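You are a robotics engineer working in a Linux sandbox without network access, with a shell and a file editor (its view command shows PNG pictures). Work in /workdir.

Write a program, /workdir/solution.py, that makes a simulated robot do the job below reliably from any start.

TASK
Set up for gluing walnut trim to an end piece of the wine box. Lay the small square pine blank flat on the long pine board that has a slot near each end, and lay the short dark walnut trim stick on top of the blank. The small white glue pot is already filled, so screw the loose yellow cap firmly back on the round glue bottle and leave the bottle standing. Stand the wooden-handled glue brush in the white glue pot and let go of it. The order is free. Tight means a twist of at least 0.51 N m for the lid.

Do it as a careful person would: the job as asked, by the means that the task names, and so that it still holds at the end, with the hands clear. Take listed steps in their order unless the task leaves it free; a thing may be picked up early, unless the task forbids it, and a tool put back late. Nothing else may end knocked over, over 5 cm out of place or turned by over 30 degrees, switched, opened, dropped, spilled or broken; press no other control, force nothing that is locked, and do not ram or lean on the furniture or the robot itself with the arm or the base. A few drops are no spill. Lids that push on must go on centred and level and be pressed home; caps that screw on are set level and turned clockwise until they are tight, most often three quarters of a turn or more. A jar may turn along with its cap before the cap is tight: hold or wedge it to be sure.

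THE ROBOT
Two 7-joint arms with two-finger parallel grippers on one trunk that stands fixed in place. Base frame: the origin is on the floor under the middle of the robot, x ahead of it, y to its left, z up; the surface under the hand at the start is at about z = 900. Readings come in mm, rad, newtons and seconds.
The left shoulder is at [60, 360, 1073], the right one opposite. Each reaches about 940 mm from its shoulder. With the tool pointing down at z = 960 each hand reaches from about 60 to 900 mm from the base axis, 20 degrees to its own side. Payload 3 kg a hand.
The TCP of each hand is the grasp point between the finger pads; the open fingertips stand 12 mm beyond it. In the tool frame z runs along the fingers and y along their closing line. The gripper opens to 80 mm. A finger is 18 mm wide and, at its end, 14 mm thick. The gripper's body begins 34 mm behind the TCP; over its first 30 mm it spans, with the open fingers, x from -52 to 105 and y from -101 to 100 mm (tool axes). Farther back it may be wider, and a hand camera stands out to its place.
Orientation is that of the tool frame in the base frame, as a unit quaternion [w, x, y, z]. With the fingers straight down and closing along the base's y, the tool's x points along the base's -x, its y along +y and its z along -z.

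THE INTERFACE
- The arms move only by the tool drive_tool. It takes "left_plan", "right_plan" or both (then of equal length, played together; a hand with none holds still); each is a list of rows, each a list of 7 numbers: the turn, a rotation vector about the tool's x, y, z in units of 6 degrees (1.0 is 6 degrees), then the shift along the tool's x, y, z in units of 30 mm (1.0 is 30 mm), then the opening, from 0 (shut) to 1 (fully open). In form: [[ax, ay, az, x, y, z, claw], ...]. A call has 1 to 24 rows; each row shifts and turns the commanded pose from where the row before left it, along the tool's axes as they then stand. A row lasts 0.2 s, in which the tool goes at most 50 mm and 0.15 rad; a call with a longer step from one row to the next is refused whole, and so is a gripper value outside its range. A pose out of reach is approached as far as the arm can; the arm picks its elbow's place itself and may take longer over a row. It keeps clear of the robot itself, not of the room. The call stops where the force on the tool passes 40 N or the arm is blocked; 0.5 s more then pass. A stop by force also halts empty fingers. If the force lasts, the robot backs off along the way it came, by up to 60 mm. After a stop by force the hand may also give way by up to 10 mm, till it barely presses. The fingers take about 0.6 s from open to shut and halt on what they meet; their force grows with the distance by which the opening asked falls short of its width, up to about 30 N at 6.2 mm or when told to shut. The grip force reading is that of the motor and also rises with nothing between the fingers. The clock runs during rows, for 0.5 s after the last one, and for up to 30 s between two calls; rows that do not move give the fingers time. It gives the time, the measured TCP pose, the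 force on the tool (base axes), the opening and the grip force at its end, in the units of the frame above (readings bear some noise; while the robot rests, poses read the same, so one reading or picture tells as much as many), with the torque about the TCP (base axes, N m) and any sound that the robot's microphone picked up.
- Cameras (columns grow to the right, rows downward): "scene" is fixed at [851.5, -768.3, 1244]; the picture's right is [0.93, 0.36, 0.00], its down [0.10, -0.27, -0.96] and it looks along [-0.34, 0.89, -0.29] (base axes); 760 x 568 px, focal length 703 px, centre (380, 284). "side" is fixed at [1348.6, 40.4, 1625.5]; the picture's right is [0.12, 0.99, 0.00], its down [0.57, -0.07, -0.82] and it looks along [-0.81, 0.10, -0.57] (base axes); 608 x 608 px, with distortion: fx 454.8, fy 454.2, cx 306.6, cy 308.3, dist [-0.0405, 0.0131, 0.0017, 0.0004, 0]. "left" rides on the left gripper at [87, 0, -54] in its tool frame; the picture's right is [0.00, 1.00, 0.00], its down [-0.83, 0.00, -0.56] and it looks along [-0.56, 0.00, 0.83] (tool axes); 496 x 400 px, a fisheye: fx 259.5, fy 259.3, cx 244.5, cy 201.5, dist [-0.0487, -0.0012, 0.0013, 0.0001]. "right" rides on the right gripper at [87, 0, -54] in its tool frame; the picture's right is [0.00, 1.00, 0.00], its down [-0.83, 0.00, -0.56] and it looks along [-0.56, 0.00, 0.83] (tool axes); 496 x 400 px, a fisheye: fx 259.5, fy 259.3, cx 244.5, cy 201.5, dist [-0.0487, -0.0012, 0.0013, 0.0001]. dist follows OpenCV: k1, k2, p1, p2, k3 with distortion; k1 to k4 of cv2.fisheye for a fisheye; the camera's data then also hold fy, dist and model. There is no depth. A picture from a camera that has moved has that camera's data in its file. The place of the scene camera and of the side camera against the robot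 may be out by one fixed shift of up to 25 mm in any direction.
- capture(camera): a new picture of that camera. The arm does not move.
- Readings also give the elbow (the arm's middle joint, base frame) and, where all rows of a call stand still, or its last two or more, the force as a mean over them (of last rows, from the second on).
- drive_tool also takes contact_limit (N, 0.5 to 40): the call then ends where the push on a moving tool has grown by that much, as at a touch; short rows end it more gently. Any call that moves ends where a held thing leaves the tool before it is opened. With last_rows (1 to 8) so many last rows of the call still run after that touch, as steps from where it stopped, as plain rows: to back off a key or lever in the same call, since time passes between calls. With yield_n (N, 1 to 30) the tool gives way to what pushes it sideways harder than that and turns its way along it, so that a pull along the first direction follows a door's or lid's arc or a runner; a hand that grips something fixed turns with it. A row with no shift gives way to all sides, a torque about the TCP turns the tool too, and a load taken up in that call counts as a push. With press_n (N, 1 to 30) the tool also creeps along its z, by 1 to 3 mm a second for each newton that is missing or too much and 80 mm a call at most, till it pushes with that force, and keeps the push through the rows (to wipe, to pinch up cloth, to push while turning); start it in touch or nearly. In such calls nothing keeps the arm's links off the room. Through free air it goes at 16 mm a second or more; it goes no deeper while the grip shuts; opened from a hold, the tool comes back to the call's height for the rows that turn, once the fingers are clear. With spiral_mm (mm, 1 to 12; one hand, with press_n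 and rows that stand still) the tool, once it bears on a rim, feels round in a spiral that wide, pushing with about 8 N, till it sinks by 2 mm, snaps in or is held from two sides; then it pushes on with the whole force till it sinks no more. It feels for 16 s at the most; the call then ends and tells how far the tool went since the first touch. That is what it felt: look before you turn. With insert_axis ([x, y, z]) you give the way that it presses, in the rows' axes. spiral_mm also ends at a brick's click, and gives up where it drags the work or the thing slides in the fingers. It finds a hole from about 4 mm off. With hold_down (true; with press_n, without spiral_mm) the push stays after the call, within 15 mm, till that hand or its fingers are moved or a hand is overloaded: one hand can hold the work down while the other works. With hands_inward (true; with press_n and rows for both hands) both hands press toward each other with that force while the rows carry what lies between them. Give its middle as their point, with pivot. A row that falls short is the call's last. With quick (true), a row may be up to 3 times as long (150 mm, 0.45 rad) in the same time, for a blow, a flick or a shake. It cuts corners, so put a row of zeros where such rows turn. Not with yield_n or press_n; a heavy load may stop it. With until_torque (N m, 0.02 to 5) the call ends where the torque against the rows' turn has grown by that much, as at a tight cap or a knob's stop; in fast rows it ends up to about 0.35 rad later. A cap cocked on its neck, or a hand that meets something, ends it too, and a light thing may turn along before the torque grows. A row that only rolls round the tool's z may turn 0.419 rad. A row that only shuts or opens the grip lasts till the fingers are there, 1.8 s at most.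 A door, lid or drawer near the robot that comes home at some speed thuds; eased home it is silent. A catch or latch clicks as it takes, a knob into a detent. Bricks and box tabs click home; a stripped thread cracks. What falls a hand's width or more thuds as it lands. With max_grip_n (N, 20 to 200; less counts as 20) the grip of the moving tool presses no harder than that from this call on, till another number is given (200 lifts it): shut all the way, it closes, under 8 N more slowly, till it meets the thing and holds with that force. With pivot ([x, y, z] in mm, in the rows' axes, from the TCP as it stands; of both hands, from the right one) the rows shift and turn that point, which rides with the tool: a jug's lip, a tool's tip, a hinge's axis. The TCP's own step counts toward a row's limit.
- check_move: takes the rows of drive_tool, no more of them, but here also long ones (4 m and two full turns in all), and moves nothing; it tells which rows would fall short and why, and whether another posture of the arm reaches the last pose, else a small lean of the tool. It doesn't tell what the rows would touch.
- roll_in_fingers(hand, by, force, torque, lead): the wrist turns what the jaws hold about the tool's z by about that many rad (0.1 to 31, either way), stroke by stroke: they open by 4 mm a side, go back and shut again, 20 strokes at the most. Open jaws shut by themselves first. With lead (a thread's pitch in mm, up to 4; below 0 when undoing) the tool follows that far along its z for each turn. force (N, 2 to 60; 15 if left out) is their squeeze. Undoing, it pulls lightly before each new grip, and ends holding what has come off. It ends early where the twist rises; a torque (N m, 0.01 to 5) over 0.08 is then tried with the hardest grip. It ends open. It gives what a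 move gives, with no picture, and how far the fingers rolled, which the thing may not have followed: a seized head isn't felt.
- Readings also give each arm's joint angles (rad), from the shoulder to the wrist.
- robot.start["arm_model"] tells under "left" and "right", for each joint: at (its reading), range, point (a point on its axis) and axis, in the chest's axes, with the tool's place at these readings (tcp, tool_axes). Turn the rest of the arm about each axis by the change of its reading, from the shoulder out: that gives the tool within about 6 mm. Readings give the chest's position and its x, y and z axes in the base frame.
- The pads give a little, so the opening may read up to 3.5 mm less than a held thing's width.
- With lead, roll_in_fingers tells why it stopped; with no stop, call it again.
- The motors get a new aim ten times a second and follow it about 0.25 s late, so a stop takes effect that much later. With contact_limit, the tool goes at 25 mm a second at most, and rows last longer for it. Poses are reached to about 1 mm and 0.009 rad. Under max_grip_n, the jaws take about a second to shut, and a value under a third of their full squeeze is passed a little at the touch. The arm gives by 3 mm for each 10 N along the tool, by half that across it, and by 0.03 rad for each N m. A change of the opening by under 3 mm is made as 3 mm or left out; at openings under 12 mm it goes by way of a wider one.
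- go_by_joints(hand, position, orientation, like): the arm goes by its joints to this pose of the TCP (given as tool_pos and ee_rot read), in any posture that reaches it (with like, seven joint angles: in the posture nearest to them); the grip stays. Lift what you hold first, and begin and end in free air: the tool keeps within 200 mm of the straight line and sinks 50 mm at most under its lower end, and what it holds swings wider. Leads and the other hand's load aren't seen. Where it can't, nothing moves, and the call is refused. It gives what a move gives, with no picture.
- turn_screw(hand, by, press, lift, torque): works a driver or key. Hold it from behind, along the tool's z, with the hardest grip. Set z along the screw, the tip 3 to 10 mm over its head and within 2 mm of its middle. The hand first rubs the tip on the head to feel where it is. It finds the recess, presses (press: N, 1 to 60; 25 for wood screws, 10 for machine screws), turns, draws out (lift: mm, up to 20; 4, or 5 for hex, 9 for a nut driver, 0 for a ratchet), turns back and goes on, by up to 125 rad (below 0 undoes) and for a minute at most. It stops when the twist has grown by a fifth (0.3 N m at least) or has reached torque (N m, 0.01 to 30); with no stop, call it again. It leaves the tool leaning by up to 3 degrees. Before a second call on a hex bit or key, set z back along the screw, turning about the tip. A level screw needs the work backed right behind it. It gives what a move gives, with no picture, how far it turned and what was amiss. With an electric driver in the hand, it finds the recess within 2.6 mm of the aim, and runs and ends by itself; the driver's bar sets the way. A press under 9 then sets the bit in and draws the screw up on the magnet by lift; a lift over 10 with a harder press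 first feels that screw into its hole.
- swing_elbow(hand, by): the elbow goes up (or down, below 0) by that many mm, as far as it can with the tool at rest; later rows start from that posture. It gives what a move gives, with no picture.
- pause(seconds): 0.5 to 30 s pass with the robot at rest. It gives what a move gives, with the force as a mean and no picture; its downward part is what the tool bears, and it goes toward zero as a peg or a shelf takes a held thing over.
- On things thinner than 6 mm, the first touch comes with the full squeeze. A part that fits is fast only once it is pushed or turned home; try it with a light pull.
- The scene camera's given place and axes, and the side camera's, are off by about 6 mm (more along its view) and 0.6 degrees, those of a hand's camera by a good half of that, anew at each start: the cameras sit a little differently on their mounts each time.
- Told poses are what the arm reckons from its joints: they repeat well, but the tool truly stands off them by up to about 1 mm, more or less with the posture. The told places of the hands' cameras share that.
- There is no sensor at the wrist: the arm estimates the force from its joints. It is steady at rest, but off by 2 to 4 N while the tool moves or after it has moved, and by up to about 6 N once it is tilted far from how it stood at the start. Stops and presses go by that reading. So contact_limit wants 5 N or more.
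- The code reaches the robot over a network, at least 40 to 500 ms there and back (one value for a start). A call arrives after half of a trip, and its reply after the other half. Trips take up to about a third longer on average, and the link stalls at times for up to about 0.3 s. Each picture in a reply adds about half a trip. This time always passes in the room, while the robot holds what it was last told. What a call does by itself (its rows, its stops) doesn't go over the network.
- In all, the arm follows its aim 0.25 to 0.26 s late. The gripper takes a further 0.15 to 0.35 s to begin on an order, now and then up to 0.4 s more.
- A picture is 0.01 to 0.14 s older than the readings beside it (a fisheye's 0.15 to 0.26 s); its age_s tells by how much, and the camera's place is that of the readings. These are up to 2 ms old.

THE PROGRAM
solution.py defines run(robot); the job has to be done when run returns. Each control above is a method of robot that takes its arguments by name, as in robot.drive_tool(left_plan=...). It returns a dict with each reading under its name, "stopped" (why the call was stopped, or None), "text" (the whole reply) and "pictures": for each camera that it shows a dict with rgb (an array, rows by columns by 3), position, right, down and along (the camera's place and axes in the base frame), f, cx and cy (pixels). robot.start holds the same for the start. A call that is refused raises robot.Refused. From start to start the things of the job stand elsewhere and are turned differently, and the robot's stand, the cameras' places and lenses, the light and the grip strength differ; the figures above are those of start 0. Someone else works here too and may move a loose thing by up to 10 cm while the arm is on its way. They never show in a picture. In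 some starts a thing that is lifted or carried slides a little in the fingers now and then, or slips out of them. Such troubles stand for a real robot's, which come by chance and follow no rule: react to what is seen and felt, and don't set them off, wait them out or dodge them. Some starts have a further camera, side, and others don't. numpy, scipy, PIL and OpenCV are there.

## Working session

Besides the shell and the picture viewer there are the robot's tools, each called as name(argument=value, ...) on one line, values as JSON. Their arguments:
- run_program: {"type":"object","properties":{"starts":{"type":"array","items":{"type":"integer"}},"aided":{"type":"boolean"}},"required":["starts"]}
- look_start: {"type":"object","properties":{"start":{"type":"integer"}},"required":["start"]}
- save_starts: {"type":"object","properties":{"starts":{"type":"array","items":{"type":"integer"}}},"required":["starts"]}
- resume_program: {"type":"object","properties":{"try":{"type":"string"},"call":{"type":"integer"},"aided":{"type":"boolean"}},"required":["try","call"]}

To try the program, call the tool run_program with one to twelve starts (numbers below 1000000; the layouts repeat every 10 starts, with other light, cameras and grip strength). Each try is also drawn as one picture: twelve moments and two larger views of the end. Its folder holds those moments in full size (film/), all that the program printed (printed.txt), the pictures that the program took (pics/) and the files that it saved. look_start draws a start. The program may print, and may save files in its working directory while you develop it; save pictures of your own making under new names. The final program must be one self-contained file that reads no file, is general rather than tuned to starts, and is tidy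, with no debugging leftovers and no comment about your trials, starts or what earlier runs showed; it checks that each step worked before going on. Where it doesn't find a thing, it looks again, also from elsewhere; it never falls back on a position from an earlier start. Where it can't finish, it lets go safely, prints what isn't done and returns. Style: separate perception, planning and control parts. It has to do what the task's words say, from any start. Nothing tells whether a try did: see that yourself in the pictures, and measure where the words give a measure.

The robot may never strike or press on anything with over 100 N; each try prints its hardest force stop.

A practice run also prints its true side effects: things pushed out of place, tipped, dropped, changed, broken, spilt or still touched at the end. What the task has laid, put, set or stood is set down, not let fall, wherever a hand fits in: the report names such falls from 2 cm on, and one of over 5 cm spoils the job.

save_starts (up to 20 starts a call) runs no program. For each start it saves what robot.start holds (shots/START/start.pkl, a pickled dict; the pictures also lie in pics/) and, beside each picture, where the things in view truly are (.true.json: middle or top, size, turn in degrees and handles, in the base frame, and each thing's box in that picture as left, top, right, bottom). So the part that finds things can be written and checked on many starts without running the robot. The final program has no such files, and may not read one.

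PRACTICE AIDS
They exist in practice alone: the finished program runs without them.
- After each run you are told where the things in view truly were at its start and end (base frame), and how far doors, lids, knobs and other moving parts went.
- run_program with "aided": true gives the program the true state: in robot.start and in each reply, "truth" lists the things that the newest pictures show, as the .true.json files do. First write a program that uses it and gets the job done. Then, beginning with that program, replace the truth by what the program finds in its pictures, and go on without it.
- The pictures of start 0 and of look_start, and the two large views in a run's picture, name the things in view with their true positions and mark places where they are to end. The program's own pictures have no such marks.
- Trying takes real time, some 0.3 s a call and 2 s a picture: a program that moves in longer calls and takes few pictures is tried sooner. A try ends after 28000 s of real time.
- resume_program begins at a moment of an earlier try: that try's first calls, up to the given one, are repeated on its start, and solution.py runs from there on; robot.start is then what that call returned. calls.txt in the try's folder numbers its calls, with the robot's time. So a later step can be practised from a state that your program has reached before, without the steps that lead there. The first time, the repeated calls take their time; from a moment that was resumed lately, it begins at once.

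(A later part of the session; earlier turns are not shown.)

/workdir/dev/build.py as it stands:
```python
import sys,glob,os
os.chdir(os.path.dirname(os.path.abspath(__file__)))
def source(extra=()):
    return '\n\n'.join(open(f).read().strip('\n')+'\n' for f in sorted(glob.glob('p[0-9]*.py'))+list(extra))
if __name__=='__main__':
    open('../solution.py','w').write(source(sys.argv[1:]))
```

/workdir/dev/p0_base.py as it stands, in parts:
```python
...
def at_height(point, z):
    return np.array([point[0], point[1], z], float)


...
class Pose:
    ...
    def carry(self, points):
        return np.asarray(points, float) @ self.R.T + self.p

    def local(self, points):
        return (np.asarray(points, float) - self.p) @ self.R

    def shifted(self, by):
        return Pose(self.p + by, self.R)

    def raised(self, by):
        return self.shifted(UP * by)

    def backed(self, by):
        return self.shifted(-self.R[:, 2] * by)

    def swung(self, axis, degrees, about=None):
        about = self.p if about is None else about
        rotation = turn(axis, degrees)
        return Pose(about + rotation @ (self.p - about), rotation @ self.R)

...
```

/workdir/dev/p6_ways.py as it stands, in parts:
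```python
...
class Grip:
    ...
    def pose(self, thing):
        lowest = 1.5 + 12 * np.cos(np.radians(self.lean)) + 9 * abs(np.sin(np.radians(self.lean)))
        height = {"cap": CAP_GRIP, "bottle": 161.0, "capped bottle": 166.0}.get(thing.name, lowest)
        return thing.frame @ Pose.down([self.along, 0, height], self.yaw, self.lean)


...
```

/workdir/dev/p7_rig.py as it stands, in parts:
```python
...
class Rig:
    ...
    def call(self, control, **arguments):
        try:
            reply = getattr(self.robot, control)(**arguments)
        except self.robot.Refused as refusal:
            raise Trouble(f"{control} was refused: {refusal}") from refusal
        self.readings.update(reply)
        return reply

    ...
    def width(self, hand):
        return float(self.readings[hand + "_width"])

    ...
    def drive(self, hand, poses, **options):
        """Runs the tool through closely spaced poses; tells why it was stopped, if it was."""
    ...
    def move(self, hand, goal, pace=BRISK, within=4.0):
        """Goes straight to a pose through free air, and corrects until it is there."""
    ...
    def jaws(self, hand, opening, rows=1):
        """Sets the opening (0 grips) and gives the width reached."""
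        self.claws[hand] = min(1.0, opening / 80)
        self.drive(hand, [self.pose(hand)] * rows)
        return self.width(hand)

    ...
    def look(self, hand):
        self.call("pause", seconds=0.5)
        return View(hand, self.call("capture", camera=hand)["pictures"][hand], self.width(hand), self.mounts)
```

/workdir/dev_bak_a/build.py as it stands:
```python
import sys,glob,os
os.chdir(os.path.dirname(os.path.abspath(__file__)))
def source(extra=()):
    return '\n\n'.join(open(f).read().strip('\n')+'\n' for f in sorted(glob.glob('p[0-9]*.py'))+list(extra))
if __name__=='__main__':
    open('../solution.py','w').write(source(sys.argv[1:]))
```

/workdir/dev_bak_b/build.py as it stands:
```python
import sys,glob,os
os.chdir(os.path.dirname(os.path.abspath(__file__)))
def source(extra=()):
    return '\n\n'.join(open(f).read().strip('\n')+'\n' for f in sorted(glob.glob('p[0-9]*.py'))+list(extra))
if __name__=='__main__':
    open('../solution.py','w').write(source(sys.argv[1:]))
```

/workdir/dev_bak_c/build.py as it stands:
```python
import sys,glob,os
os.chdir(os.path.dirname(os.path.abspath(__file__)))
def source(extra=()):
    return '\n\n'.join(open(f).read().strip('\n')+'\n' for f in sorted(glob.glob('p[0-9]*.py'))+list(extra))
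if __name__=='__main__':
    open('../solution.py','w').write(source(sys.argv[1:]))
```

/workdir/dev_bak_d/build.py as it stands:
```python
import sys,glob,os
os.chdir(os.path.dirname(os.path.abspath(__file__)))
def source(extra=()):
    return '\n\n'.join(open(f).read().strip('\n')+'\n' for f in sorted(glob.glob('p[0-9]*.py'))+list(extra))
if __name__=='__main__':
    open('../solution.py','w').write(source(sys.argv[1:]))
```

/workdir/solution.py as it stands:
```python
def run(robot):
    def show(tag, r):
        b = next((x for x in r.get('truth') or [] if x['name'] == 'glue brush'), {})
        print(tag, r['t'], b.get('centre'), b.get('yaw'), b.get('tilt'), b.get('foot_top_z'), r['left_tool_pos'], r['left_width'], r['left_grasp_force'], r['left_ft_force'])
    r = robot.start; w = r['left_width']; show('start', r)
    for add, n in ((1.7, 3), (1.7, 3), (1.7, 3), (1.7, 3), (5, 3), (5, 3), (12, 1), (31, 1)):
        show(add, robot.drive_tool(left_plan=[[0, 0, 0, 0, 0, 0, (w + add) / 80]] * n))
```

```bash
cd /workdir/dev; cat > e8.py <<'E'
def run(robot):
    np.set_printoptions(precision=1,suppress=True)
    rig=Rig(robot); h='left'; rig.claws[h]=0
    def B():
        b=next((x for x in rig.readings.get('truth') or [] if x['name']=='glue brush'),{})
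        return b
    def S(): b=B(); return f"{np.array(P.local(np.array(b['centre'],float))).round().astype(int).tolist()}t{b['tilt']}"
    P=rig.pose(h); out=[]
    def right():
        for depth in (30,35,40,45,50):
            if abs(B()['tilt']-90)<2: return True
            rig.move(h,P.backed(-depth+8),4,2); rig.move(h,P.backed(-depth),1,2); s=S()
            rig.move(h,P,4,1); print('    push',depth,s,'->',S())
        return abs(B()['tilt']-90)<2
    variants=[('asis',1.7,0,0)]+[(f'g{gap} a{add} t{t}',add,gap,t) for gap,add,t in ((1.2,1.7,0),(0.3,1.7,0),(0,1.7,0),(1.2,1.0,0),(1.2,5,0),(1.2,1.7,0),(0.3,1.7,0),(0,1.7,0),(1.2,1.0,0),(1.2,5,0),(2.2,1.7,0))]
    for n,(name,add,gap,t) in enumerate(variants):
        if n:
            rig.jaws(h,19); rig.jaws(h,0); Q=rig.pose(h)
            rig.move(h,Q.raised(4),2,.5); rig.move(h,Q.raised(gap),1,.3)
        w=rig.width(h); s=S(); rig.jaws(h,w+add,8); print(name,s,'w',w,'->',rig.width(h),S()); rig.jaws(h,w+5,3); rig.jaws(h,44)
        if n==0: rig.look(h)
        if not right(): break
        rig.move(h,P.raised(-1),2,.5)
        if n==0: rig.look(h)
E
python3 build.py e8.py
```

```text
(no output)
```

resume_program(try="028_start203", call=446, aided=true)

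```text
start 203: the program ran to its end; ended at 934 s after 163 calls; force stops 0; side effects: none; picture: runs/031_start203/film.png
truly, at the start (base frame, mm): square pine blank middle [600.0, -40.0, 909.0], turned 2.0 degrees; pine board face top [791.0, 84.0, 918.0], turned -85.0 degrees; short walnut trim middle [604.0, -165.0, 905.0], turned 72.0 degrees; round glue bottle middle [566.0, 95.0, 984.0], turned -54.0 degrees; glue brush middle [707.0, 435.0, 905.0], turned -10.0 degrees; glue pot top [836.0, 331.0, 904.0], turned 149.0 degrees; lid middle [700.0, 300.0, 910.0], turned -90.0 degrees; glue pot middle [836.0, 331.0, 920.0], turned 149.0 degrees
truly, at the end (base frame, mm): square pine blank middle [790.0, 82.0, 927.0], turned -85.0 degrees; pine board face top [791.0, 84.0, 918.0], turned -85.0 degrees; short walnut trim middle [790.0, 83.0, 941.0], turned 5.0 degrees; round glue bottle middle [566.0, 95.0, 984.0], turned -54.0 degrees; glue brush middle [868.0, 272.0, 934.0], turned 130.0 degrees; glue pot top [836.0, 331.0, 904.0], turned 149.0 degrees; black stand middle [3170.0, -1791.0, 457.0], turned -90.0 degrees; glue pot middle [836.0, 331.0, 920.0], turned 149.0 degrees; sanding block middle [860.0, 465.0, 915.0], turned 0.0 degrees; tape measure middle [1030.0, 320.0, 933.0], turned -20.0 degrees; slotted pine board middle [791.0, 84.0, 909.0], turned -85.0 degrees; sanding disc middle [1003.0, 590.0, 1025.0], turned to 0.0 degrees (shut 0.0, open 360.0); lid middle [566.0, 95.0, 1062.0], turned 15.0 degrees; pine wine box middle [1045.0, 50.0, 956.0], turned -90.0 degrees; wine bottle middle [1200.0, 330.0, 1050.0], turned -80.0 degrees; sliding box lid middle [1045.0, 37.0, 1000.0], slid to 0.0 (shut 0.0, open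 330.0)
truly, parts that move: sanding disc turns from 0 (shut) to 360 (open) degrees: 0 at the start, 0 to 0 on the way, 0 at the end; sliding box lid slides from 0 (shut) to 330 (open) mm: 0 at the start, 0 to 0 on the way, 0 at the end
asis [-51, 0, 8]t90 w 13.1 -> 15.1 [-53, 0, -12]t104
    push 30 [-52, 0, 10]t88 -> [-52, 0, 8]t90
g1.2 a1.7 t0 [-51, 0, 7]t90 w 13.1 -> 15.1 [-52, 0, 7]t90
g0.3 a1.7 t0 [-52, 0, 7]t90 w 13.1 -> 15.1 [-52, 0, 7]t90
g0 a1.7 t0 [-52, 1, 7]t90 w 13.1 -> 15.1 [-52, 0, 8]t90
g1.2 a1.0 t0 [-51, 0, 8]t90 w 13.1 -> 14.0 [-52, 0, 8]t90
g1.2 a5 t0 [-50, 0, 7]t90 w 13.1 -> 18.2 [-52, 0, 7]t90
g1.2 a1.7 t0 [-51, 0, 8]t90 w 13.1 -> 15.1 [-52, 0, 7]t90
g0.3 a1.7 t0 [-52, 0, 8]t90 w 13.1 -> 15.1 [-52, 0, 8]t90
g0 a1.7 t0 [-52, 0, 8]t90 w 13.1 -> 15.1 [-52, 0, 8]t90
g1.2 a1.0 t0 [-51, 0, 7]t90 w 13.1 -> 14.0 [-52, 0, 7]t90
g1.2 a5 t0 [-51, -1, 7]t90 w 13.1 -> 18.2 [-52, -1, 7]t90
g2.2 a1.7 t0 [-50, 0, 8]t90 w 13.1 -> 15.1 [-52, -1, 7]t90
    push 30 [-52, -1, 11]t88 -> [-52, -1, 11]t88
    push 35 [-52, -1, 11]t88 -> [-52, -1, 11]t88
    push 40 [-52, -1, 12]t87 -> [-102, 0, 77]t21
    push 45 [-102, 0, 77]t21 -> [-102, 0, 77]t21
    push 50 [-102, 0, 77]t21 -> [-102, 0, 77]t21
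```

```bash
cd /workdir/dev; cat > e9.py <<'E'
def run(robot):
    np.set_printoptions(precision=1,suppress=True)
    rig=Rig(robot); h='left'; rig.claws[h]=0
    def B(): return next((x for x in rig.readings.get('truth') or [] if x['name']=='glue brush'),{})
    def S(): b=B(); return f"{np.array(P.local(np.array(b['centre'],float))).round().astype(int).tolist()}t{b['tilt']}y{b['yaw']} {b['foot_top_z']} w{rig.width(h)} g{rig.readings[h+'_grasp_force']} z{rig.pose(h).p[2]} F{rig.readings[h+'_ft_force'][2]}"
    P=rig.pose(h); w=rig.width(h)
    for op,val in SCRIPT:
        if op=='z': rig.drive(h,[rig.pose(h).raised(val)])
        if op=='t': rig.drive(h,[rig.pose(h).swung(np.cross(UP,-P.R[:,2]),val)])
        if op=='a': rig.jaws(h,w+val,6)
        if op=='g': rig.jaws(h,0)
        if op=='p': rig.call('pause',seconds=val)
        print(op,val,S())
E
cat > mk9.sh <<'E'
cd /workdir/dev; python3 build.py e9.py; echo "SCRIPT=[$1]" >> ../solution.py
E
sh mk9.sh "('z',1),('p',1),('z',-1),('p',1),('a',1.7),('a',5)"
```

```text
(no output)
```

resume_program(try="028_start203", call=446, aided=true)

```text
start 203: the program ran to its end; ended at 740 s after 6 calls; force stops 0; side effects: glue brush is still touched; picture: runs/032_start203/film.png
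truly, at the start (base frame, mm): square pine blank middle [600.0, -40.0, 909.0], turned 2.0 degrees; pine board face top [791.0, 84.0, 918.0], turned -85.0 degrees; short walnut trim middle [604.0, -165.0, 905.0], turned 72.0 degrees; round glue bottle middle [566.0, 95.0, 984.0], turned -54.0 degrees; glue brush middle [707.0, 435.0, 905.0], turned -10.0 degrees; glue pot top [836.0, 331.0, 904.0], turned 149.0 degrees; lid middle [700.0, 300.0, 910.0], turned -90.0 degrees; glue pot middle [836.0, 331.0, 920.0], turned 149.0 degrees
truly, at the end (base frame, mm): square pine blank middle [790.0, 82.0, 927.0], turned -85.0 degrees; pine board face top [791.0, 84.0, 918.0], turned -85.0 degrees; short walnut trim middle [790.0, 83.0, 941.0], turned 5.0 degrees; round glue bottle middle [566.0, 95.0, 984.0], turned -54.0 degrees; glue brush middle [824.0, 348.0, 983.0], turned -60.0 degrees; glue pot top [836.0, 331.0, 904.0], turned 149.0 degrees; black stand middle [3170.0, -1791.0, 457.0], turned -90.0 degrees; glue pot middle [836.0, 331.0, 920.0], turned 149.0 degrees; sanding block middle [860.0, 465.0, 915.0], turned 0.0 degrees; tape measure middle [1030.0, 320.0, 933.0], turned -20.0 degrees; slotted pine board middle [791.0, 84.0, 909.0], turned -85.0 degrees; sanding disc middle [1003.0, 590.0, 1025.0], turned to 0.0 degrees (shut 0.0, open 360.0); lid middle [566.0, 95.0, 1062.0], turned 15.0 degrees; pine wine box middle [1045.0, 50.0, 956.0], turned -90.0 degrees; wine bottle middle [1200.0, 330.0, 1050.0], turned -80.0 degrees; sliding box lid middle [1045.0, 37.0, 1000.0], slid to 0.0 (shut 0.0, open 330.0)
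truly, parts that move: sanding disc turns from 0 (shut) to 360 (open) degrees: 0 at the start, 0 to 0 on the way, 0 at the end; sliding box lid slides from 0 (shut) to 330 (open) mm: 0 at the start, 0 to 0 on the way, 0 at the end
z 1 [-49, 0, 8]t90y86.0 [906.0, 1067.0] w13.1 g32.5 z1037.5 F-4.4
p 1 [-50, 0, 8]t90y87.0 [906.0, 1067.0] w13.1 g32.6 z1037.4 F-4.3
z -1 [-51, 0, 8]t90y86.0 [905.0, 1066.0] w13.1 g33.6 z1036.4 F-3.4
p 1 [-51, 0, 8]t90y87.0 [905.0, 1066.0] w13.1 g33.4 z1036.5 F-3.5
a 1.7 [-53, 0, -12]t104y-60.0 [904.0, 1062.0] w15.1 g0.0 z1036.5 F-3.3
a 5 [-53, 0, -12]t104y-60.0 [904.0, 1062.0] w18.2 g0.1 z1036.4 F-3.3
```

```bash
sh /workdir/dev/mk9.sh "('a',0.6),('a',3.7),('a',7)"
```

```text
(no output)
```

resume_program(try="028_start203", call=446, aided=true)

```text
start 203: the program ran to its end; ended at 737 s after 3 calls; force stops 0; side effects: glue brush is still touched; picture: runs/033_start203/film.png
truly, at the start (base frame, mm): square pine blank middle [600.0, -40.0, 909.0], turned 2.0 degrees; pine board face top [791.0, 84.0, 918.0], turned -85.0 degrees; short walnut trim middle [604.0, -165.0, 905.0], turned 72.0 degrees; round glue bottle middle [566.0, 95.0, 984.0], turned -54.0 degrees; glue brush middle [707.0, 435.0, 905.0], turned -10.0 degrees; glue pot top [836.0, 331.0, 904.0], turned 149.0 degrees; lid middle [700.0, 300.0, 910.0], turned -90.0 degrees; glue pot middle [836.0, 331.0, 920.0], turned 149.0 degrees
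truly, at the end (base frame, mm): square pine blank middle [790.0, 82.0, 927.0], turned -85.0 degrees; pine board face top [791.0, 84.0, 918.0], turned -85.0 degrees; short walnut trim middle [790.0, 83.0, 941.0], turned 5.0 degrees; round glue bottle middle [566.0, 95.0, 984.0], turned -54.0 degrees; glue brush middle [824.0, 348.0, 983.0], turned -60.0 degrees; glue pot top [836.0, 331.0, 904.0], turned 149.0 degrees; black stand middle [3170.0, -1791.0, 457.0], turned -90.0 degrees; glue pot middle [836.0, 331.0, 920.0], turned 149.0 degrees; sanding block middle [860.0, 465.0, 915.0], turned 0.0 degrees; tape measure middle [1030.0, 320.0, 933.0], turned -20.0 degrees; slotted pine board middle [791.0, 84.0, 909.0], turned -85.0 degrees; sanding disc middle [1003.0, 590.0, 1025.0], turned to 0.0 degrees (shut 0.0, open 360.0); lid middle [566.0, 95.0, 1062.0], turned 15.0 degrees; pine wine box middle [1045.0, 50.0, 956.0], turned -90.0 degrees; wine bottle middle [1200.0, 330.0, 1050.0], turned -80.0 degrees; sliding box lid middle [1045.0, 37.0, 1000.0], slid to 0.0 (shut 0.0, open 330.0)
truly, parts that move: sanding disc turns from 0 (shut) to 360 (open) degrees: 0 at the start, 0 to 0 on the way, 0 at the end; sliding box lid slides from 0 (shut) to 330 (open) mm: 0 at the start, 0 to 0 on the way, 0 at the end
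a 0.6 [-52, 0, 3]t93y-58.0 [904.0, 1065.0] w14.0 g0.1 z1036.4 F-3.8
a 3.7 [-53, 0, -12]t104y-60.0 [904.0, 1062.0] w17.1 g0.1 z1036.4 F-3.8
a 7 [-53, 0, -12]t104y-60.0 [904.0, 1062.0] w20.2 g0.0 z1036.4 F-3.8
```

```bash
sh /workdir/dev/mk9.sh "('z',-0.5),('z',-0.5),('p',1),('a',0.6),('p',2),('a',3.7)"
```

```text
(no output)
```

resume_program(try="028_start203", call=446, aided=true)

```text
start 203: the program ran to its end; ended at 741 s after 6 calls; force stops 0; side effects: glue brush is still touched; picture: runs/034_start203/film.png
truly, at the start (base frame, mm): square pine blank middle [600.0, -40.0, 909.0], turned 2.0 degrees; pine board face top [791.0, 84.0, 918.0], turned -85.0 degrees; short walnut trim middle [604.0, -165.0, 905.0], turned 72.0 degrees; round glue bottle middle [566.0, 95.0, 984.0], turned -54.0 degrees; glue brush middle [707.0, 435.0, 905.0], turned -10.0 degrees; glue pot top [836.0, 331.0, 904.0], turned 149.0 degrees; lid middle [700.0, 300.0, 910.0], turned -90.0 degrees; glue pot middle [836.0, 331.0, 920.0], turned 149.0 degrees
truly, at the end (base frame, mm): square pine blank middle [790.0, 82.0, 927.0], turned -85.0 degrees; pine board face top [791.0, 84.0, 918.0], turned -85.0 degrees; short walnut trim middle [790.0, 83.0, 941.0], turned 5.0 degrees; round glue bottle middle [566.0, 95.0, 984.0], turned -54.0 degrees; glue brush middle [824.0, 348.0, 983.0], turned -60.0 degrees; glue pot top [836.0, 331.0, 904.0], turned 149.0 degrees; black stand middle [3170.0, -1791.0, 457.0], turned -90.0 degrees; glue pot middle [836.0, 331.0, 920.0], turned 149.0 degrees; sanding block middle [860.0, 465.0, 915.0], turned 0.0 degrees; tape measure middle [1030.0, 320.0, 933.0], turned -20.0 degrees; slotted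 pine board middle [791.0, 84.0, 909.0], turned -85.0 degrees; sanding disc middle [1003.0, 590.0, 1025.0], turned to 0.0 degrees (shut 0.0, open 360.0); lid middle [566.0, 95.0, 1062.0], turned 15.0 degrees; pine wine box middle [1045.0, 50.0, 956.0], turned -90.0 degrees; wine bottle middle [1200.0, 330.0, 1050.0], turned -80.0 degrees; sliding box lid middle [1045.0, 37.0, 1000.0], slid to 0.0 (shut 0.0, open 330.0)
truly, parts that move: sanding disc turns from 0 (shut) to 360 (open) degrees: 0 at the start, 0 to 0 on the way, 0 at the end; sliding box lid slides from 0 (shut) to 330 (open) mm: 0 at the start, 0 to 0 on the way, 0 at the end
z -0.5 [-50, 0, 8]t90y87.0 [905.0, 1066.0] w13.1 g32.9 z1036.7 F-4.0
z -0.5 [-51, 0, 8]t90y88.0 [904.0, 1065.0] w13.1 g33.0 z1035.7 F-3.7
p 1 [-51, 0, 8]t90y87.0 [904.0, 1065.0] w13.1 g33.8 z1035.7 F-3.7
a 0.6 [-53, 0, -12]t104y-60.0 [904.0, 1062.0] w14.0 g0.0 z1035.7 F-3.6
p 2 [-53, 0, -12]t104y-60.0 [904.0, 1062.0] w14.0 g0.0 z1035.7 F-3.5
a 3.7 [-53, 0, -12]t104y-60.0 [904.0, 1062.0] w17.1 g0.0 z1035.7 F-3.5
```

```bash
sh /workdir/dev/mk9.sh "('z',4),('a',0.3),('p',2),('g',0),('z',-1),('z',-1),('z',-1),('z',-1),('a',1.7)"
```

```text
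(no output)
```

resume_program(try="028_start203", call=446, aided=true)

```text
start 203: the program ran to its end; ended at 743 s after 9 calls; force stops 0; side effects: none; picture: runs/035_start203/film.png
truly, at the start (base frame, mm): square pine blank middle [600.0, -40.0, 909.0], turned 2.0 degrees; pine board face top [791.0, 84.0, 918.0], turned -85.0 degrees; short walnut trim middle [604.0, -165.0, 905.0], turned 72.0 degrees; round glue bottle middle [566.0, 95.0, 984.0], turned -54.0 degrees; glue brush middle [707.0, 435.0, 905.0], turned -10.0 degrees; glue pot top [836.0, 331.0, 904.0], turned 149.0 degrees; lid middle [700.0, 300.0, 910.0], turned -90.0 degrees; glue pot middle [836.0, 331.0, 920.0], turned 149.0 degrees
truly, at the end (base frame, mm): square pine blank middle [790.0, 82.0, 927.0], turned -85.0 degrees; pine board face top [791.0, 84.0, 918.0], turned -85.0 degrees; short walnut trim middle [790.0, 83.0, 941.0], turned 5.0 degrees; round glue bottle middle [566.0, 95.0, 984.0], turned -54.0 degrees; glue brush middle [833.0, 331.0, 984.0], turned 134.0 degrees; glue pot top [836.0, 331.0, 904.0], turned 149.0 degrees; black stand middle [3170.0, -1791.0, 457.0], turned -90.0 degrees; glue pot middle [836.0, 331.0, 920.0], turned 149.0 degrees; sanding block middle [860.0, 465.0, 915.0], turned 0.0 degrees; tape measure middle [1030.0, 320.0, 933.0], turned -20.0 degrees; slotted pine board middle [791.0, 84.0, 909.0], turned -85.0 degrees; sanding disc middle [1003.0, 590.0, 1025.0], turned to 0.0 degrees (shut 0.0, open 360.0); lid middle [566.0, 95.0, 1062.0], turned 15.0 degrees; pine wine box middle [1045.0, 50.0, 956.0], turned -90.0 degrees; wine bottle middle [1200.0, 330.0, 1050.0], turned -80.0 degrees;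 sliding box lid middle [1045.0, 37.0, 1000.0], slid to 0.0 (shut 0.0, open 330.0)
truly, parts that move: sanding disc turns from 0 (shut) to 360 (open) degrees: 0 at the start, 0 to 0 on the way, 0 at the end; sliding box lid slides from 0 (shut) to 330 (open) mm: 0 at the start, 0 to 0 on the way, 0 at the end
z 4 [-46, 0, 8]t90y82.0 [910.0, 1070.0] w13.1 g32.5 z1041.0 F-4.1
a 0.3 [-52, 0, 8]t90y29.0 [904.0, 1065.0] w13.9 g2.7 z1040.6 F-3.8
p 2 [-52, 0, 8]t90y29.0 [904.0, 1065.0] w13.9 g3.0 z1040.6 F-3.7
g 0 [-52, 0, 8]t90y30.0 [904.0, 1065.0] w13.1 g31.1 z1040.6 F-3.7
z -1 [-52, 0, 8]t90y25.0 [904.0, 1064.0] w13.1 g30.8 z1040.6 F-1.6
z -1 [-52, 0, 8]t90y18.0 [904.0, 1064.0] w13.1 g31.5 z1040.5 F0.5
z -1 [-52, 0, 8]t90y13.0 [904.0, 1064.0] w13.1 g30.6 z1040.5 F2.1
z -1 [-52, 0, 8]t90y8.0 [904.0, 1064.0] w13.1 g31.1 z1040.5 F3.8
a 1.7 [-52, 0, 8]t90y134.0 [904.0, 1064.0] w15.1 g0.1 z1040.3 F-3.8
```

```bash
sh /workdir/dev/mk9.sh "('a',0.1),('p',2),('a',3.2),('a',7)"
```

```text
(no output)
```

resume_program(try="028_start203", call=446, aided=true)

```text
start 203: the program ran to its end; ended at 740 s after 4 calls; force stops 0; side effects: glue brush is still touched; picture: runs/036_start203/film.png
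truly, at the start (base frame, mm): square pine blank middle [600.0, -40.0, 909.0], turned 2.0 degrees; pine board face top [791.0, 84.0, 918.0], turned -85.0 degrees; short walnut trim middle [604.0, -165.0, 905.0], turned 72.0 degrees; round glue bottle middle [566.0, 95.0, 984.0], turned -54.0 degrees; glue brush middle [707.0, 435.0, 905.0], turned -10.0 degrees; glue pot top [836.0, 331.0, 904.0], turned 149.0 degrees; lid middle [700.0, 300.0, 910.0], turned -90.0 degrees; glue pot middle [836.0, 331.0, 920.0], turned 149.0 degrees
truly, at the end (base frame, mm): square pine blank middle [790.0, 82.0, 927.0], turned -85.0 degrees; pine board face top [791.0, 84.0, 918.0], turned -85.0 degrees; short walnut trim middle [790.0, 83.0, 941.0], turned 5.0 degrees; round glue bottle middle [566.0, 95.0, 984.0], turned -54.0 degrees; glue brush middle [824.0, 348.0, 983.0], turned -60.0 degrees; glue pot top [836.0, 331.0, 904.0], turned 149.0 degrees; black stand middle [3170.0, -1791.0, 457.0], turned -90.0 degrees; glue pot middle [836.0, 331.0, 920.0], turned 149.0 degrees; sanding block middle [860.0, 465.0, 915.0], turned 0.0 degrees; tape measure middle [1030.0, 320.0, 933.0], turned -20.0 degrees; slotted pine board middle [791.0, 84.0, 909.0], turned -85.0 degrees; sanding disc middle [1003.0, 590.0, 1025.0], turned to 0.0 degrees (shut 0.0, open 360.0); lid middle [566.0, 95.0, 1062.0], turned 15.0 degrees; pine wine box middle [1045.0, 50.0, 956.0], turned -90.0 degrees; wine bottle middle [1200.0, 330.0, 1050.0], turned -80.0 degrees; sliding box lid middle [1045.0, 37.0, 1000.0], slid to 0.0 (shut 0.0, open 330.0)
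truly, parts that move: sanding disc turns from 0 (shut) to 360 (open) degrees: 0 at the start, 0 to 0 on the way, 0 at the end; sliding box lid slides from 0 (shut) to 330 (open) mm: 0 at the start, 0 to 0 on the way, 0 at the end
a 0.1 [-52, 0, 3]t93y-58.0 [904.0, 1065.0] w13.3 g32.5 z1036.4 F-3.7
p 2 [-52, 0, 3]t93y-58.0 [904.0, 1065.0] w13.5 g32.6 z1036.4 F-3.8
a 3.2 [-53, 0, -12]t104y-60.0 [904.0, 1062.0] w16.6 g0.2 z1036.3 F-3.9
a 7 [-53, 0, -12]t104y-60.0 [904.0, 1062.0] w20.5 g0.1 z1036.4 F-3.8
```

```bash
sh /workdir/dev/mk9.sh "('z',-2),('z',-1),('z',-1),('z',-1),('p',1),('a',1.7),('a',7)"
```

```text
(no output)
```

resume_program(try="028_start203", call=446, aided=true)

```text
start 203: the program ran to its end; ended at 741 s after 7 calls; force stops 0; side effects: glue brush is still touched; picture: runs/037_start203/film.png
truly, at the start (base frame, mm): square pine blank middle [600.0, -40.0, 909.0], turned 2.0 degrees; pine board face top [791.0, 84.0, 918.0], turned -85.0 degrees; short walnut trim middle [604.0, -165.0, 905.0], turned 72.0 degrees; round glue bottle middle [566.0, 95.0, 984.0], turned -54.0 degrees; glue brush middle [707.0, 435.0, 905.0], turned -10.0 degrees; glue pot top [836.0, 331.0, 904.0], turned 149.0 degrees; lid middle [700.0, 300.0, 910.0], turned -90.0 degrees; glue pot middle [836.0, 331.0, 920.0], turned 149.0 degrees
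truly, at the end (base frame, mm): square pine blank middle [790.0, 82.0, 927.0], turned -85.0 degrees; pine board face top [791.0, 84.0, 918.0], turned -85.0 degrees; short walnut trim middle [790.0, 83.0, 941.0], turned 5.0 degrees; round glue bottle middle [566.0, 95.0, 984.0], turned -54.0 degrees; glue brush middle [823.0, 348.0, 983.0], turned -60.0 degrees; glue pot top [836.0, 331.0, 904.0], turned 149.0 degrees; black stand middle [3170.0, -1791.0, 457.0], turned -90.0 degrees; glue pot middle [836.0, 331.0, 920.0], turned 149.0 degrees; sanding block middle [860.0, 465.0, 915.0], turned 0.0 degrees; tape measure middle [1030.0, 320.0, 933.0], turned -20.0 degrees; slotted pine board middle [791.0, 84.0, 909.0], turned -85.0 degrees; sanding disc middle [1003.0, 590.0, 1025.0], turned to 0.0 degrees (shut 0.0, open 360.0); lid middle [566.0, 95.0, 1062.0], turned 15.0 degrees; pine wine box middle [1045.0, 50.0, 956.0], turned -90.0 degrees; wine bottle middle [1200.0, 330.0, 1050.0], turned -80.0 degrees; sliding box lid middle [1045.0, 37.0, 1000.0], slid to 0.0 (shut 0.0, open 330.0)
truly, parts that move: sanding disc turns from 0 (shut) to 360 (open) degrees: 0 at the start, 0 to 0 on the way, 0 at the end; sliding box lid slides from 0 (shut) to 330 (open) mm: 0 at the start, 0 to 0 on the way, 0 at the end
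z -2 [-52, 0, 8]t90y82.0 [904.0, 1065.0] w13.1 g32.5 z1035.2 F-1.5
z -1 [-52, 0, 8]t90y79.0 [904.0, 1065.0] w13.1 g33.1 z1035.2 F-0.6
z -1 [-52, 0, 8]t90y75.0 [904.0, 1064.0] w13.1 g33.8 z1035.2 F1.0
z -1 [-52, 0, 8]t90y70.0 [904.0, 1064.0] w13.1 g33.1 z1035.1 F2.7
p 1 [-52, 0, 8]t90y65.0 [904.0, 1064.0] w13.1 g32.3 z1035.1 F2.7
a 1.7 [-53, 1, -12]t104y-60.0 [904.0, 1062.0] w15.1 g0.1 z1035.0 F-3.4
a 7 [-53, 1, -12]t104y-60.0 [904.0, 1062.0] w20.2 g0.1 z1035.0 F-3.5
```

```bash
sh /workdir/dev/mk9.sh "('t',0.6),('p',1),('a',1.7),('a',7),('g',0),('z',1),('t',-0.4),('a',1.7),('a',7),('g',0),('z',1),('t',-0.4),('t',-0.4),('a',1.7),('a',7),('g',0),('z',1),('t',1.0),('a',1.7),('a',7),('g',0),('z',1),('t',-1.4),('a',1.7),('a',7)"
```

```text
(no output)
```

resume_program(try="028_start203", call=446, aided=true)

```text
start 203: the program ran to its end; ended at 765 s after 25 calls; force stops 0; side effects: none; picture: runs/038_start203/film.png
truly, at the start (base frame, mm): square pine blank middle [600.0, -40.0, 909.0], turned 2.0 degrees; pine board face top [791.0, 84.0, 918.0], turned -85.0 degrees; short walnut trim middle [604.0, -165.0, 905.0], turned 72.0 degrees; round glue bottle middle [566.0, 95.0, 984.0], turned -54.0 degrees; glue brush middle [707.0, 435.0, 905.0], turned -10.0 degrees; glue pot top [836.0, 331.0, 904.0], turned 149.0 degrees; lid middle [700.0, 300.0, 910.0], turned -90.0 degrees; glue pot middle [836.0, 331.0, 920.0], turned 149.0 degrees
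truly, at the end (base frame, mm): square pine blank middle [790.0, 82.0, 927.0], turned -85.0 degrees; pine board face top [791.0, 84.0, 918.0], turned -85.0 degrees; short walnut trim middle [790.0, 83.0, 941.0], turned 5.0 degrees; round glue bottle middle [566.0, 95.0, 984.0], turned -54.0 degrees; glue brush middle [832.0, 334.0, 984.0], turned 30.0 degrees; glue pot top [836.0, 331.0, 904.0], turned 149.0 degrees; black stand middle [3170.0, -1791.0, 457.0], turned -90.0 degrees; glue pot middle [836.0, 331.0, 920.0], turned 149.0 degrees; sanding block middle [860.0, 465.0, 915.0], turned 0.0 degrees; tape measure middle [1030.0, 320.0, 933.0], turned -20.0 degrees; slotted pine board middle [791.0, 84.0, 909.0], turned -85.0 degrees; sanding disc middle [1003.0, 590.0, 1025.0], turned to 0.0 degrees (shut 0.0, open 360.0); lid middle [566.0, 95.0, 1062.0], turned 15.0 degrees; pine wine box middle [1045.0, 50.0, 956.0], turned -90.0 degrees; wine bottle middle [1200.0, 330.0, 1050.0], turned -80.0 degrees; sliding box lid middle [1045.0, 37.0, 1000.0], slid to 0.0 (shut 0.0, open 330.0)
truly, parts that move: sanding disc turns from 0 (shut) to 360 (open) degrees: 0 at the start, 0 to 0 on the way, 0 at the end; sliding box lid slides from 0 (shut) to 330 (open) mm: 0 at the start, 0 to 0 on the way, 0 at the end
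t 0.6 [-50, 0, 8]t91y-54.0 [906.0, 1066.0] w13.1 g32.9 z1036.8 F-3.8
p 1 [-50, 0, 9]t91y-55.0 [906.0, 1066.0] w13.1 g33.1 z1036.7 F-3.8
a 1.7 [-51, 0, 9]t91y-54.0 [904.0, 1065.0] w15.1 g0.0 z1036.7 F-3.6
a 7 [-51, 0, 9]t91y-54.0 [904.0, 1065.0] w20.2 g0.1 z1036.7 F-3.7
g 0 [-51, 0, 9]t91y-54.0 [904.0, 1065.0] w13.1 g33.1 z1036.7 F-3.6
z 1 [-50, 0, 9]t91y-55.0 [905.0, 1066.0] w13.1 g32.8 z1037.6 F-3.9
t -0.4 [-50, 0, 8]t90y-18.0 [905.0, 1066.0] w13.1 g33.3 z1037.7 F-3.5
a 1.7 [-52, 0, 7]t90y77.0 [904.0, 1064.0] w15.1 g0.1 z1037.5 F-3.1
a 7 [-52, 0, 7]t90y77.0 [904.0, 1064.0] w20.2 g0.0 z1037.5 F-3.1
g 0 [-52, 0, 7]t90y29.0 [904.0, 1065.0] w13.1 g32.6 z1037.5 F-3.1
z 1 [-51, 0, 7]t90y35.0 [905.0, 1065.0] w13.1 g33.0 z1038.5 F-3.2
t -0.4 [-51, 0, 7]t90y31.0 [905.0, 1065.0] w13.1 g33.0 z1038.5 F-3.2
t -0.4 [-51, 0, 7]t90y93.0 [905.0, 1066.0] w13.1 g32.9 z1038.6 F-3.1
a 1.7 [-52, 0, 5]t91y-59.0 [904.0, 1065.0] w15.1 g0.0 z1038.6 F-3.0
a 7 [-52, 0, 6]t90y62.0 [904.0, 1064.0] w20.2 g0.1 z1038.6 F-3.0
g 0 [-52, 0, 7]t90y30.0 [904.0, 1065.0] w13.1 g33.2 z1038.6 F-3.0
z 1 [-51, 0, 7]t90y32.0 [905.0, 1066.0] w13.1 g33.1 z1039.8 F-3.5
t 1.0 [-51, 0, 7]t91y-45.0 [905.0, 1066.0] w13.1 g32.7 z1039.9 F-3.2
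a 1.7 [-52, 0, 8]t90y115.0 [904.0, 1064.0] w15.1 g0.1 z1039.8 F-3.2
a 7 [-52, 0, 8]t90y115.0 [904.0, 1064.0] w20.2 g0.1 z1039.8 F-3.2
g 0 [-52, 0, 8]t90y30.0 [904.0, 1065.0] w13.1 g33.2 z1039.8 F-3.2
z 1 [-51, 0, 8]t90y34.0 [905.0, 1065.0] w13.1 g33.0 z1040.8 F-3.5
t -1.4 [-51, 0, 7]t89y105.0 [905.0, 1066.0] w13.1 g33.2 z1040.9 F-3.3
a 1.7 [-52, 0, 5]t91y-47.0 [904.0, 1065.0] w15.1 g0.1 z1040.9 F-3.3
a 7 [-52, 0, 5]t90y30.0 [904.0, 1064.0] w20.2 g0.1 z1040.9 F-3.3
```

```bash
cd /workdir/dev; cat > e8.py <<'E'
def run(robot):
    np.set_printoptions(precision=1,suppress=True)
    rig=Rig(robot); h='left'; rig.claws[h]=0
    def B(): return next((x for x in rig.readings.get('truth') or [] if x['name']=='glue brush'),{})
    def Z(): return P.local(np.array(B()['centre'],float))[2]
    def S(): b=B(); return f"z{Z():.0f}t{b['tilt']}"
    P=rig.pose(h); P=P.raised(-1); side=np.cross(UP,-P.R[:,2]); rng=np.random.default_rng(1)
    for n in range(14):
        if n:
            Q=P.backed(8-Z()); rig.move(h,Q,3,.7); rig.jaws(h,19); rig.jaws(h,0); Q=rig.pose(h)
            foot=at_height(B()['centre'],904); aim=P.carry([0,rng.uniform(-2,2),rng.uniform(4,14)])
            rig.move(h,Q.raised(3),2,1); rig.move(h,Q.raised(1.5).swung(side,4,foot).shifted(at_height(aim-foot,0)),2,1)
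        w=rig.width(h); rig.jaws(h,w+1.7,8); rig.jaws(h,w+5,3); rig.jaws(h,44); rig.move(h,P,3,1)
        line=[S()]
        if n==0: rig.look(h)
        for depth in range(24,52,3):
            if B()['tilt']<95: break
            rig.move(h,P.backed(-depth+8),4,2); rig.move(h,P.backed(-depth),1,2); line.append(f'{depth}:{S()}')
        rig.call('pause',seconds=3); rig.move(h,P,4,1); line.append('-> '+S()); print(*line)
        if n==0: rig.look(h)
        if abs(B()['tilt']-90)>4: break
E
python3 build.py e8.py
```

```text
(no output)
```

resume_program(try="028_start203", call=446, aided=true)

```text
start 203: the program ran to its end; ended at 749 s after 12 calls; force stops 0; side effects: glue brush is still touched; picture: runs/039_start203/film.png
truly, at the start (base frame, mm): square pine blank middle [600.0, -40.0, 909.0], turned 2.0 degrees; pine board face top [791.0, 84.0, 918.0], turned -85.0 degrees; short walnut trim middle [604.0, -165.0, 905.0], turned 72.0 degrees; round glue bottle middle [566.0, 95.0, 984.0], turned -54.0 degrees; glue brush middle [707.0, 435.0, 905.0], turned -10.0 degrees; glue pot top [836.0, 331.0, 904.0], turned 149.0 degrees; lid middle [700.0, 300.0, 910.0], turned -90.0 degrees; glue pot middle [836.0, 331.0, 920.0], turned 149.0 degrees
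truly, at the end (base frame, mm): square pine blank middle [790.0, 82.0, 927.0], turned -85.0 degrees; pine board face top [791.0, 84.0, 918.0], turned -85.0 degrees; short walnut trim middle [790.0, 83.0, 941.0], turned 5.0 degrees; round glue bottle middle [566.0, 95.0, 984.0], turned -54.0 degrees; glue brush middle [824.0, 348.0, 983.0], turned -60.0 degrees; glue pot top [836.0, 331.0, 904.0], turned 149.0 degrees; black stand middle [3170.0, -1791.0, 457.0], turned -90.0 degrees; glue pot middle [836.0, 331.0, 920.0], turned 149.0 degrees; sanding block middle [860.0, 465.0, 915.0], turned 0.0 degrees; tape measure middle [1030.0, 320.0, 933.0], turned -20.0 degrees; slotted pine board middle [791.0, 84.0, 909.0], turned -85.0 degrees; sanding disc middle [1003.0, 590.0, 1025.0], turned to 0.0 degrees (shut 0.0, open 360.0); lid middle [566.0, 95.0, 1062.0], turned 15.0 degrees; pine wine box middle [1045.0, 50.0, 956.0], turned -90.0 degrees; wine bottle middle [1200.0, 330.0, 1050.0], turned -80.0 degrees; sliding box lid middle [1045.0, 37.0, 1000.0], slid to 0.0 (shut 0.0, open 330.0)
truly, parts that move: sanding disc turns from 0 (shut) to 360 (open) degrees: 0 at the start, 0 to 0 on the way, 0 at the end; sliding box lid slides from 0 (shut) to 330 (open) mm: 0 at the start, 0 to 0 on the way, 0 at the end
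z-12t104 24:z1t94 -> z-12t104
```

```bash
cd /workdir; ls; ls dev; wc -l dev/p*.py
```

```text
crop.py
dev
dev_bak_a
dev_bak_b
dev_bak_c
dev_bak_d
lst.py
mm.py
mont.py
pics
runs
shots
solution.py
solution_028.py
start0
build.py
cam.py
data.py
dbg.py
diag.py
e1.py
e2.py
e3.py
e4.py
e5.py
e6.py
e7.py
e8.py
e9.py
ed.py
ev.py
fj.py
k1.py
kin0.py
lib.py
mk6.sh
mk9.sh
old
p0_base.py
p1_view.py
p2_bench.py
p3_things.py
p4_body.py
p5_plan.py
p6_ways.py
p7_rig.py
p8_worker.py
p9_job.py
s1.py
s2.py
st.py
v.py
why.py
xl.py
   117 dev/p0_base.py
   213 dev/p1_view.py
   117 dev/p2_bench.py
   238 dev/p3_things.py
   141 dev/p4_body.py
   272 dev/p5_plan.py
   325 dev/p6_ways.py
   135 dev/p7_rig.py
   301 dev/p8_worker.py
   375 dev/p9_job.py
  2234 total
```

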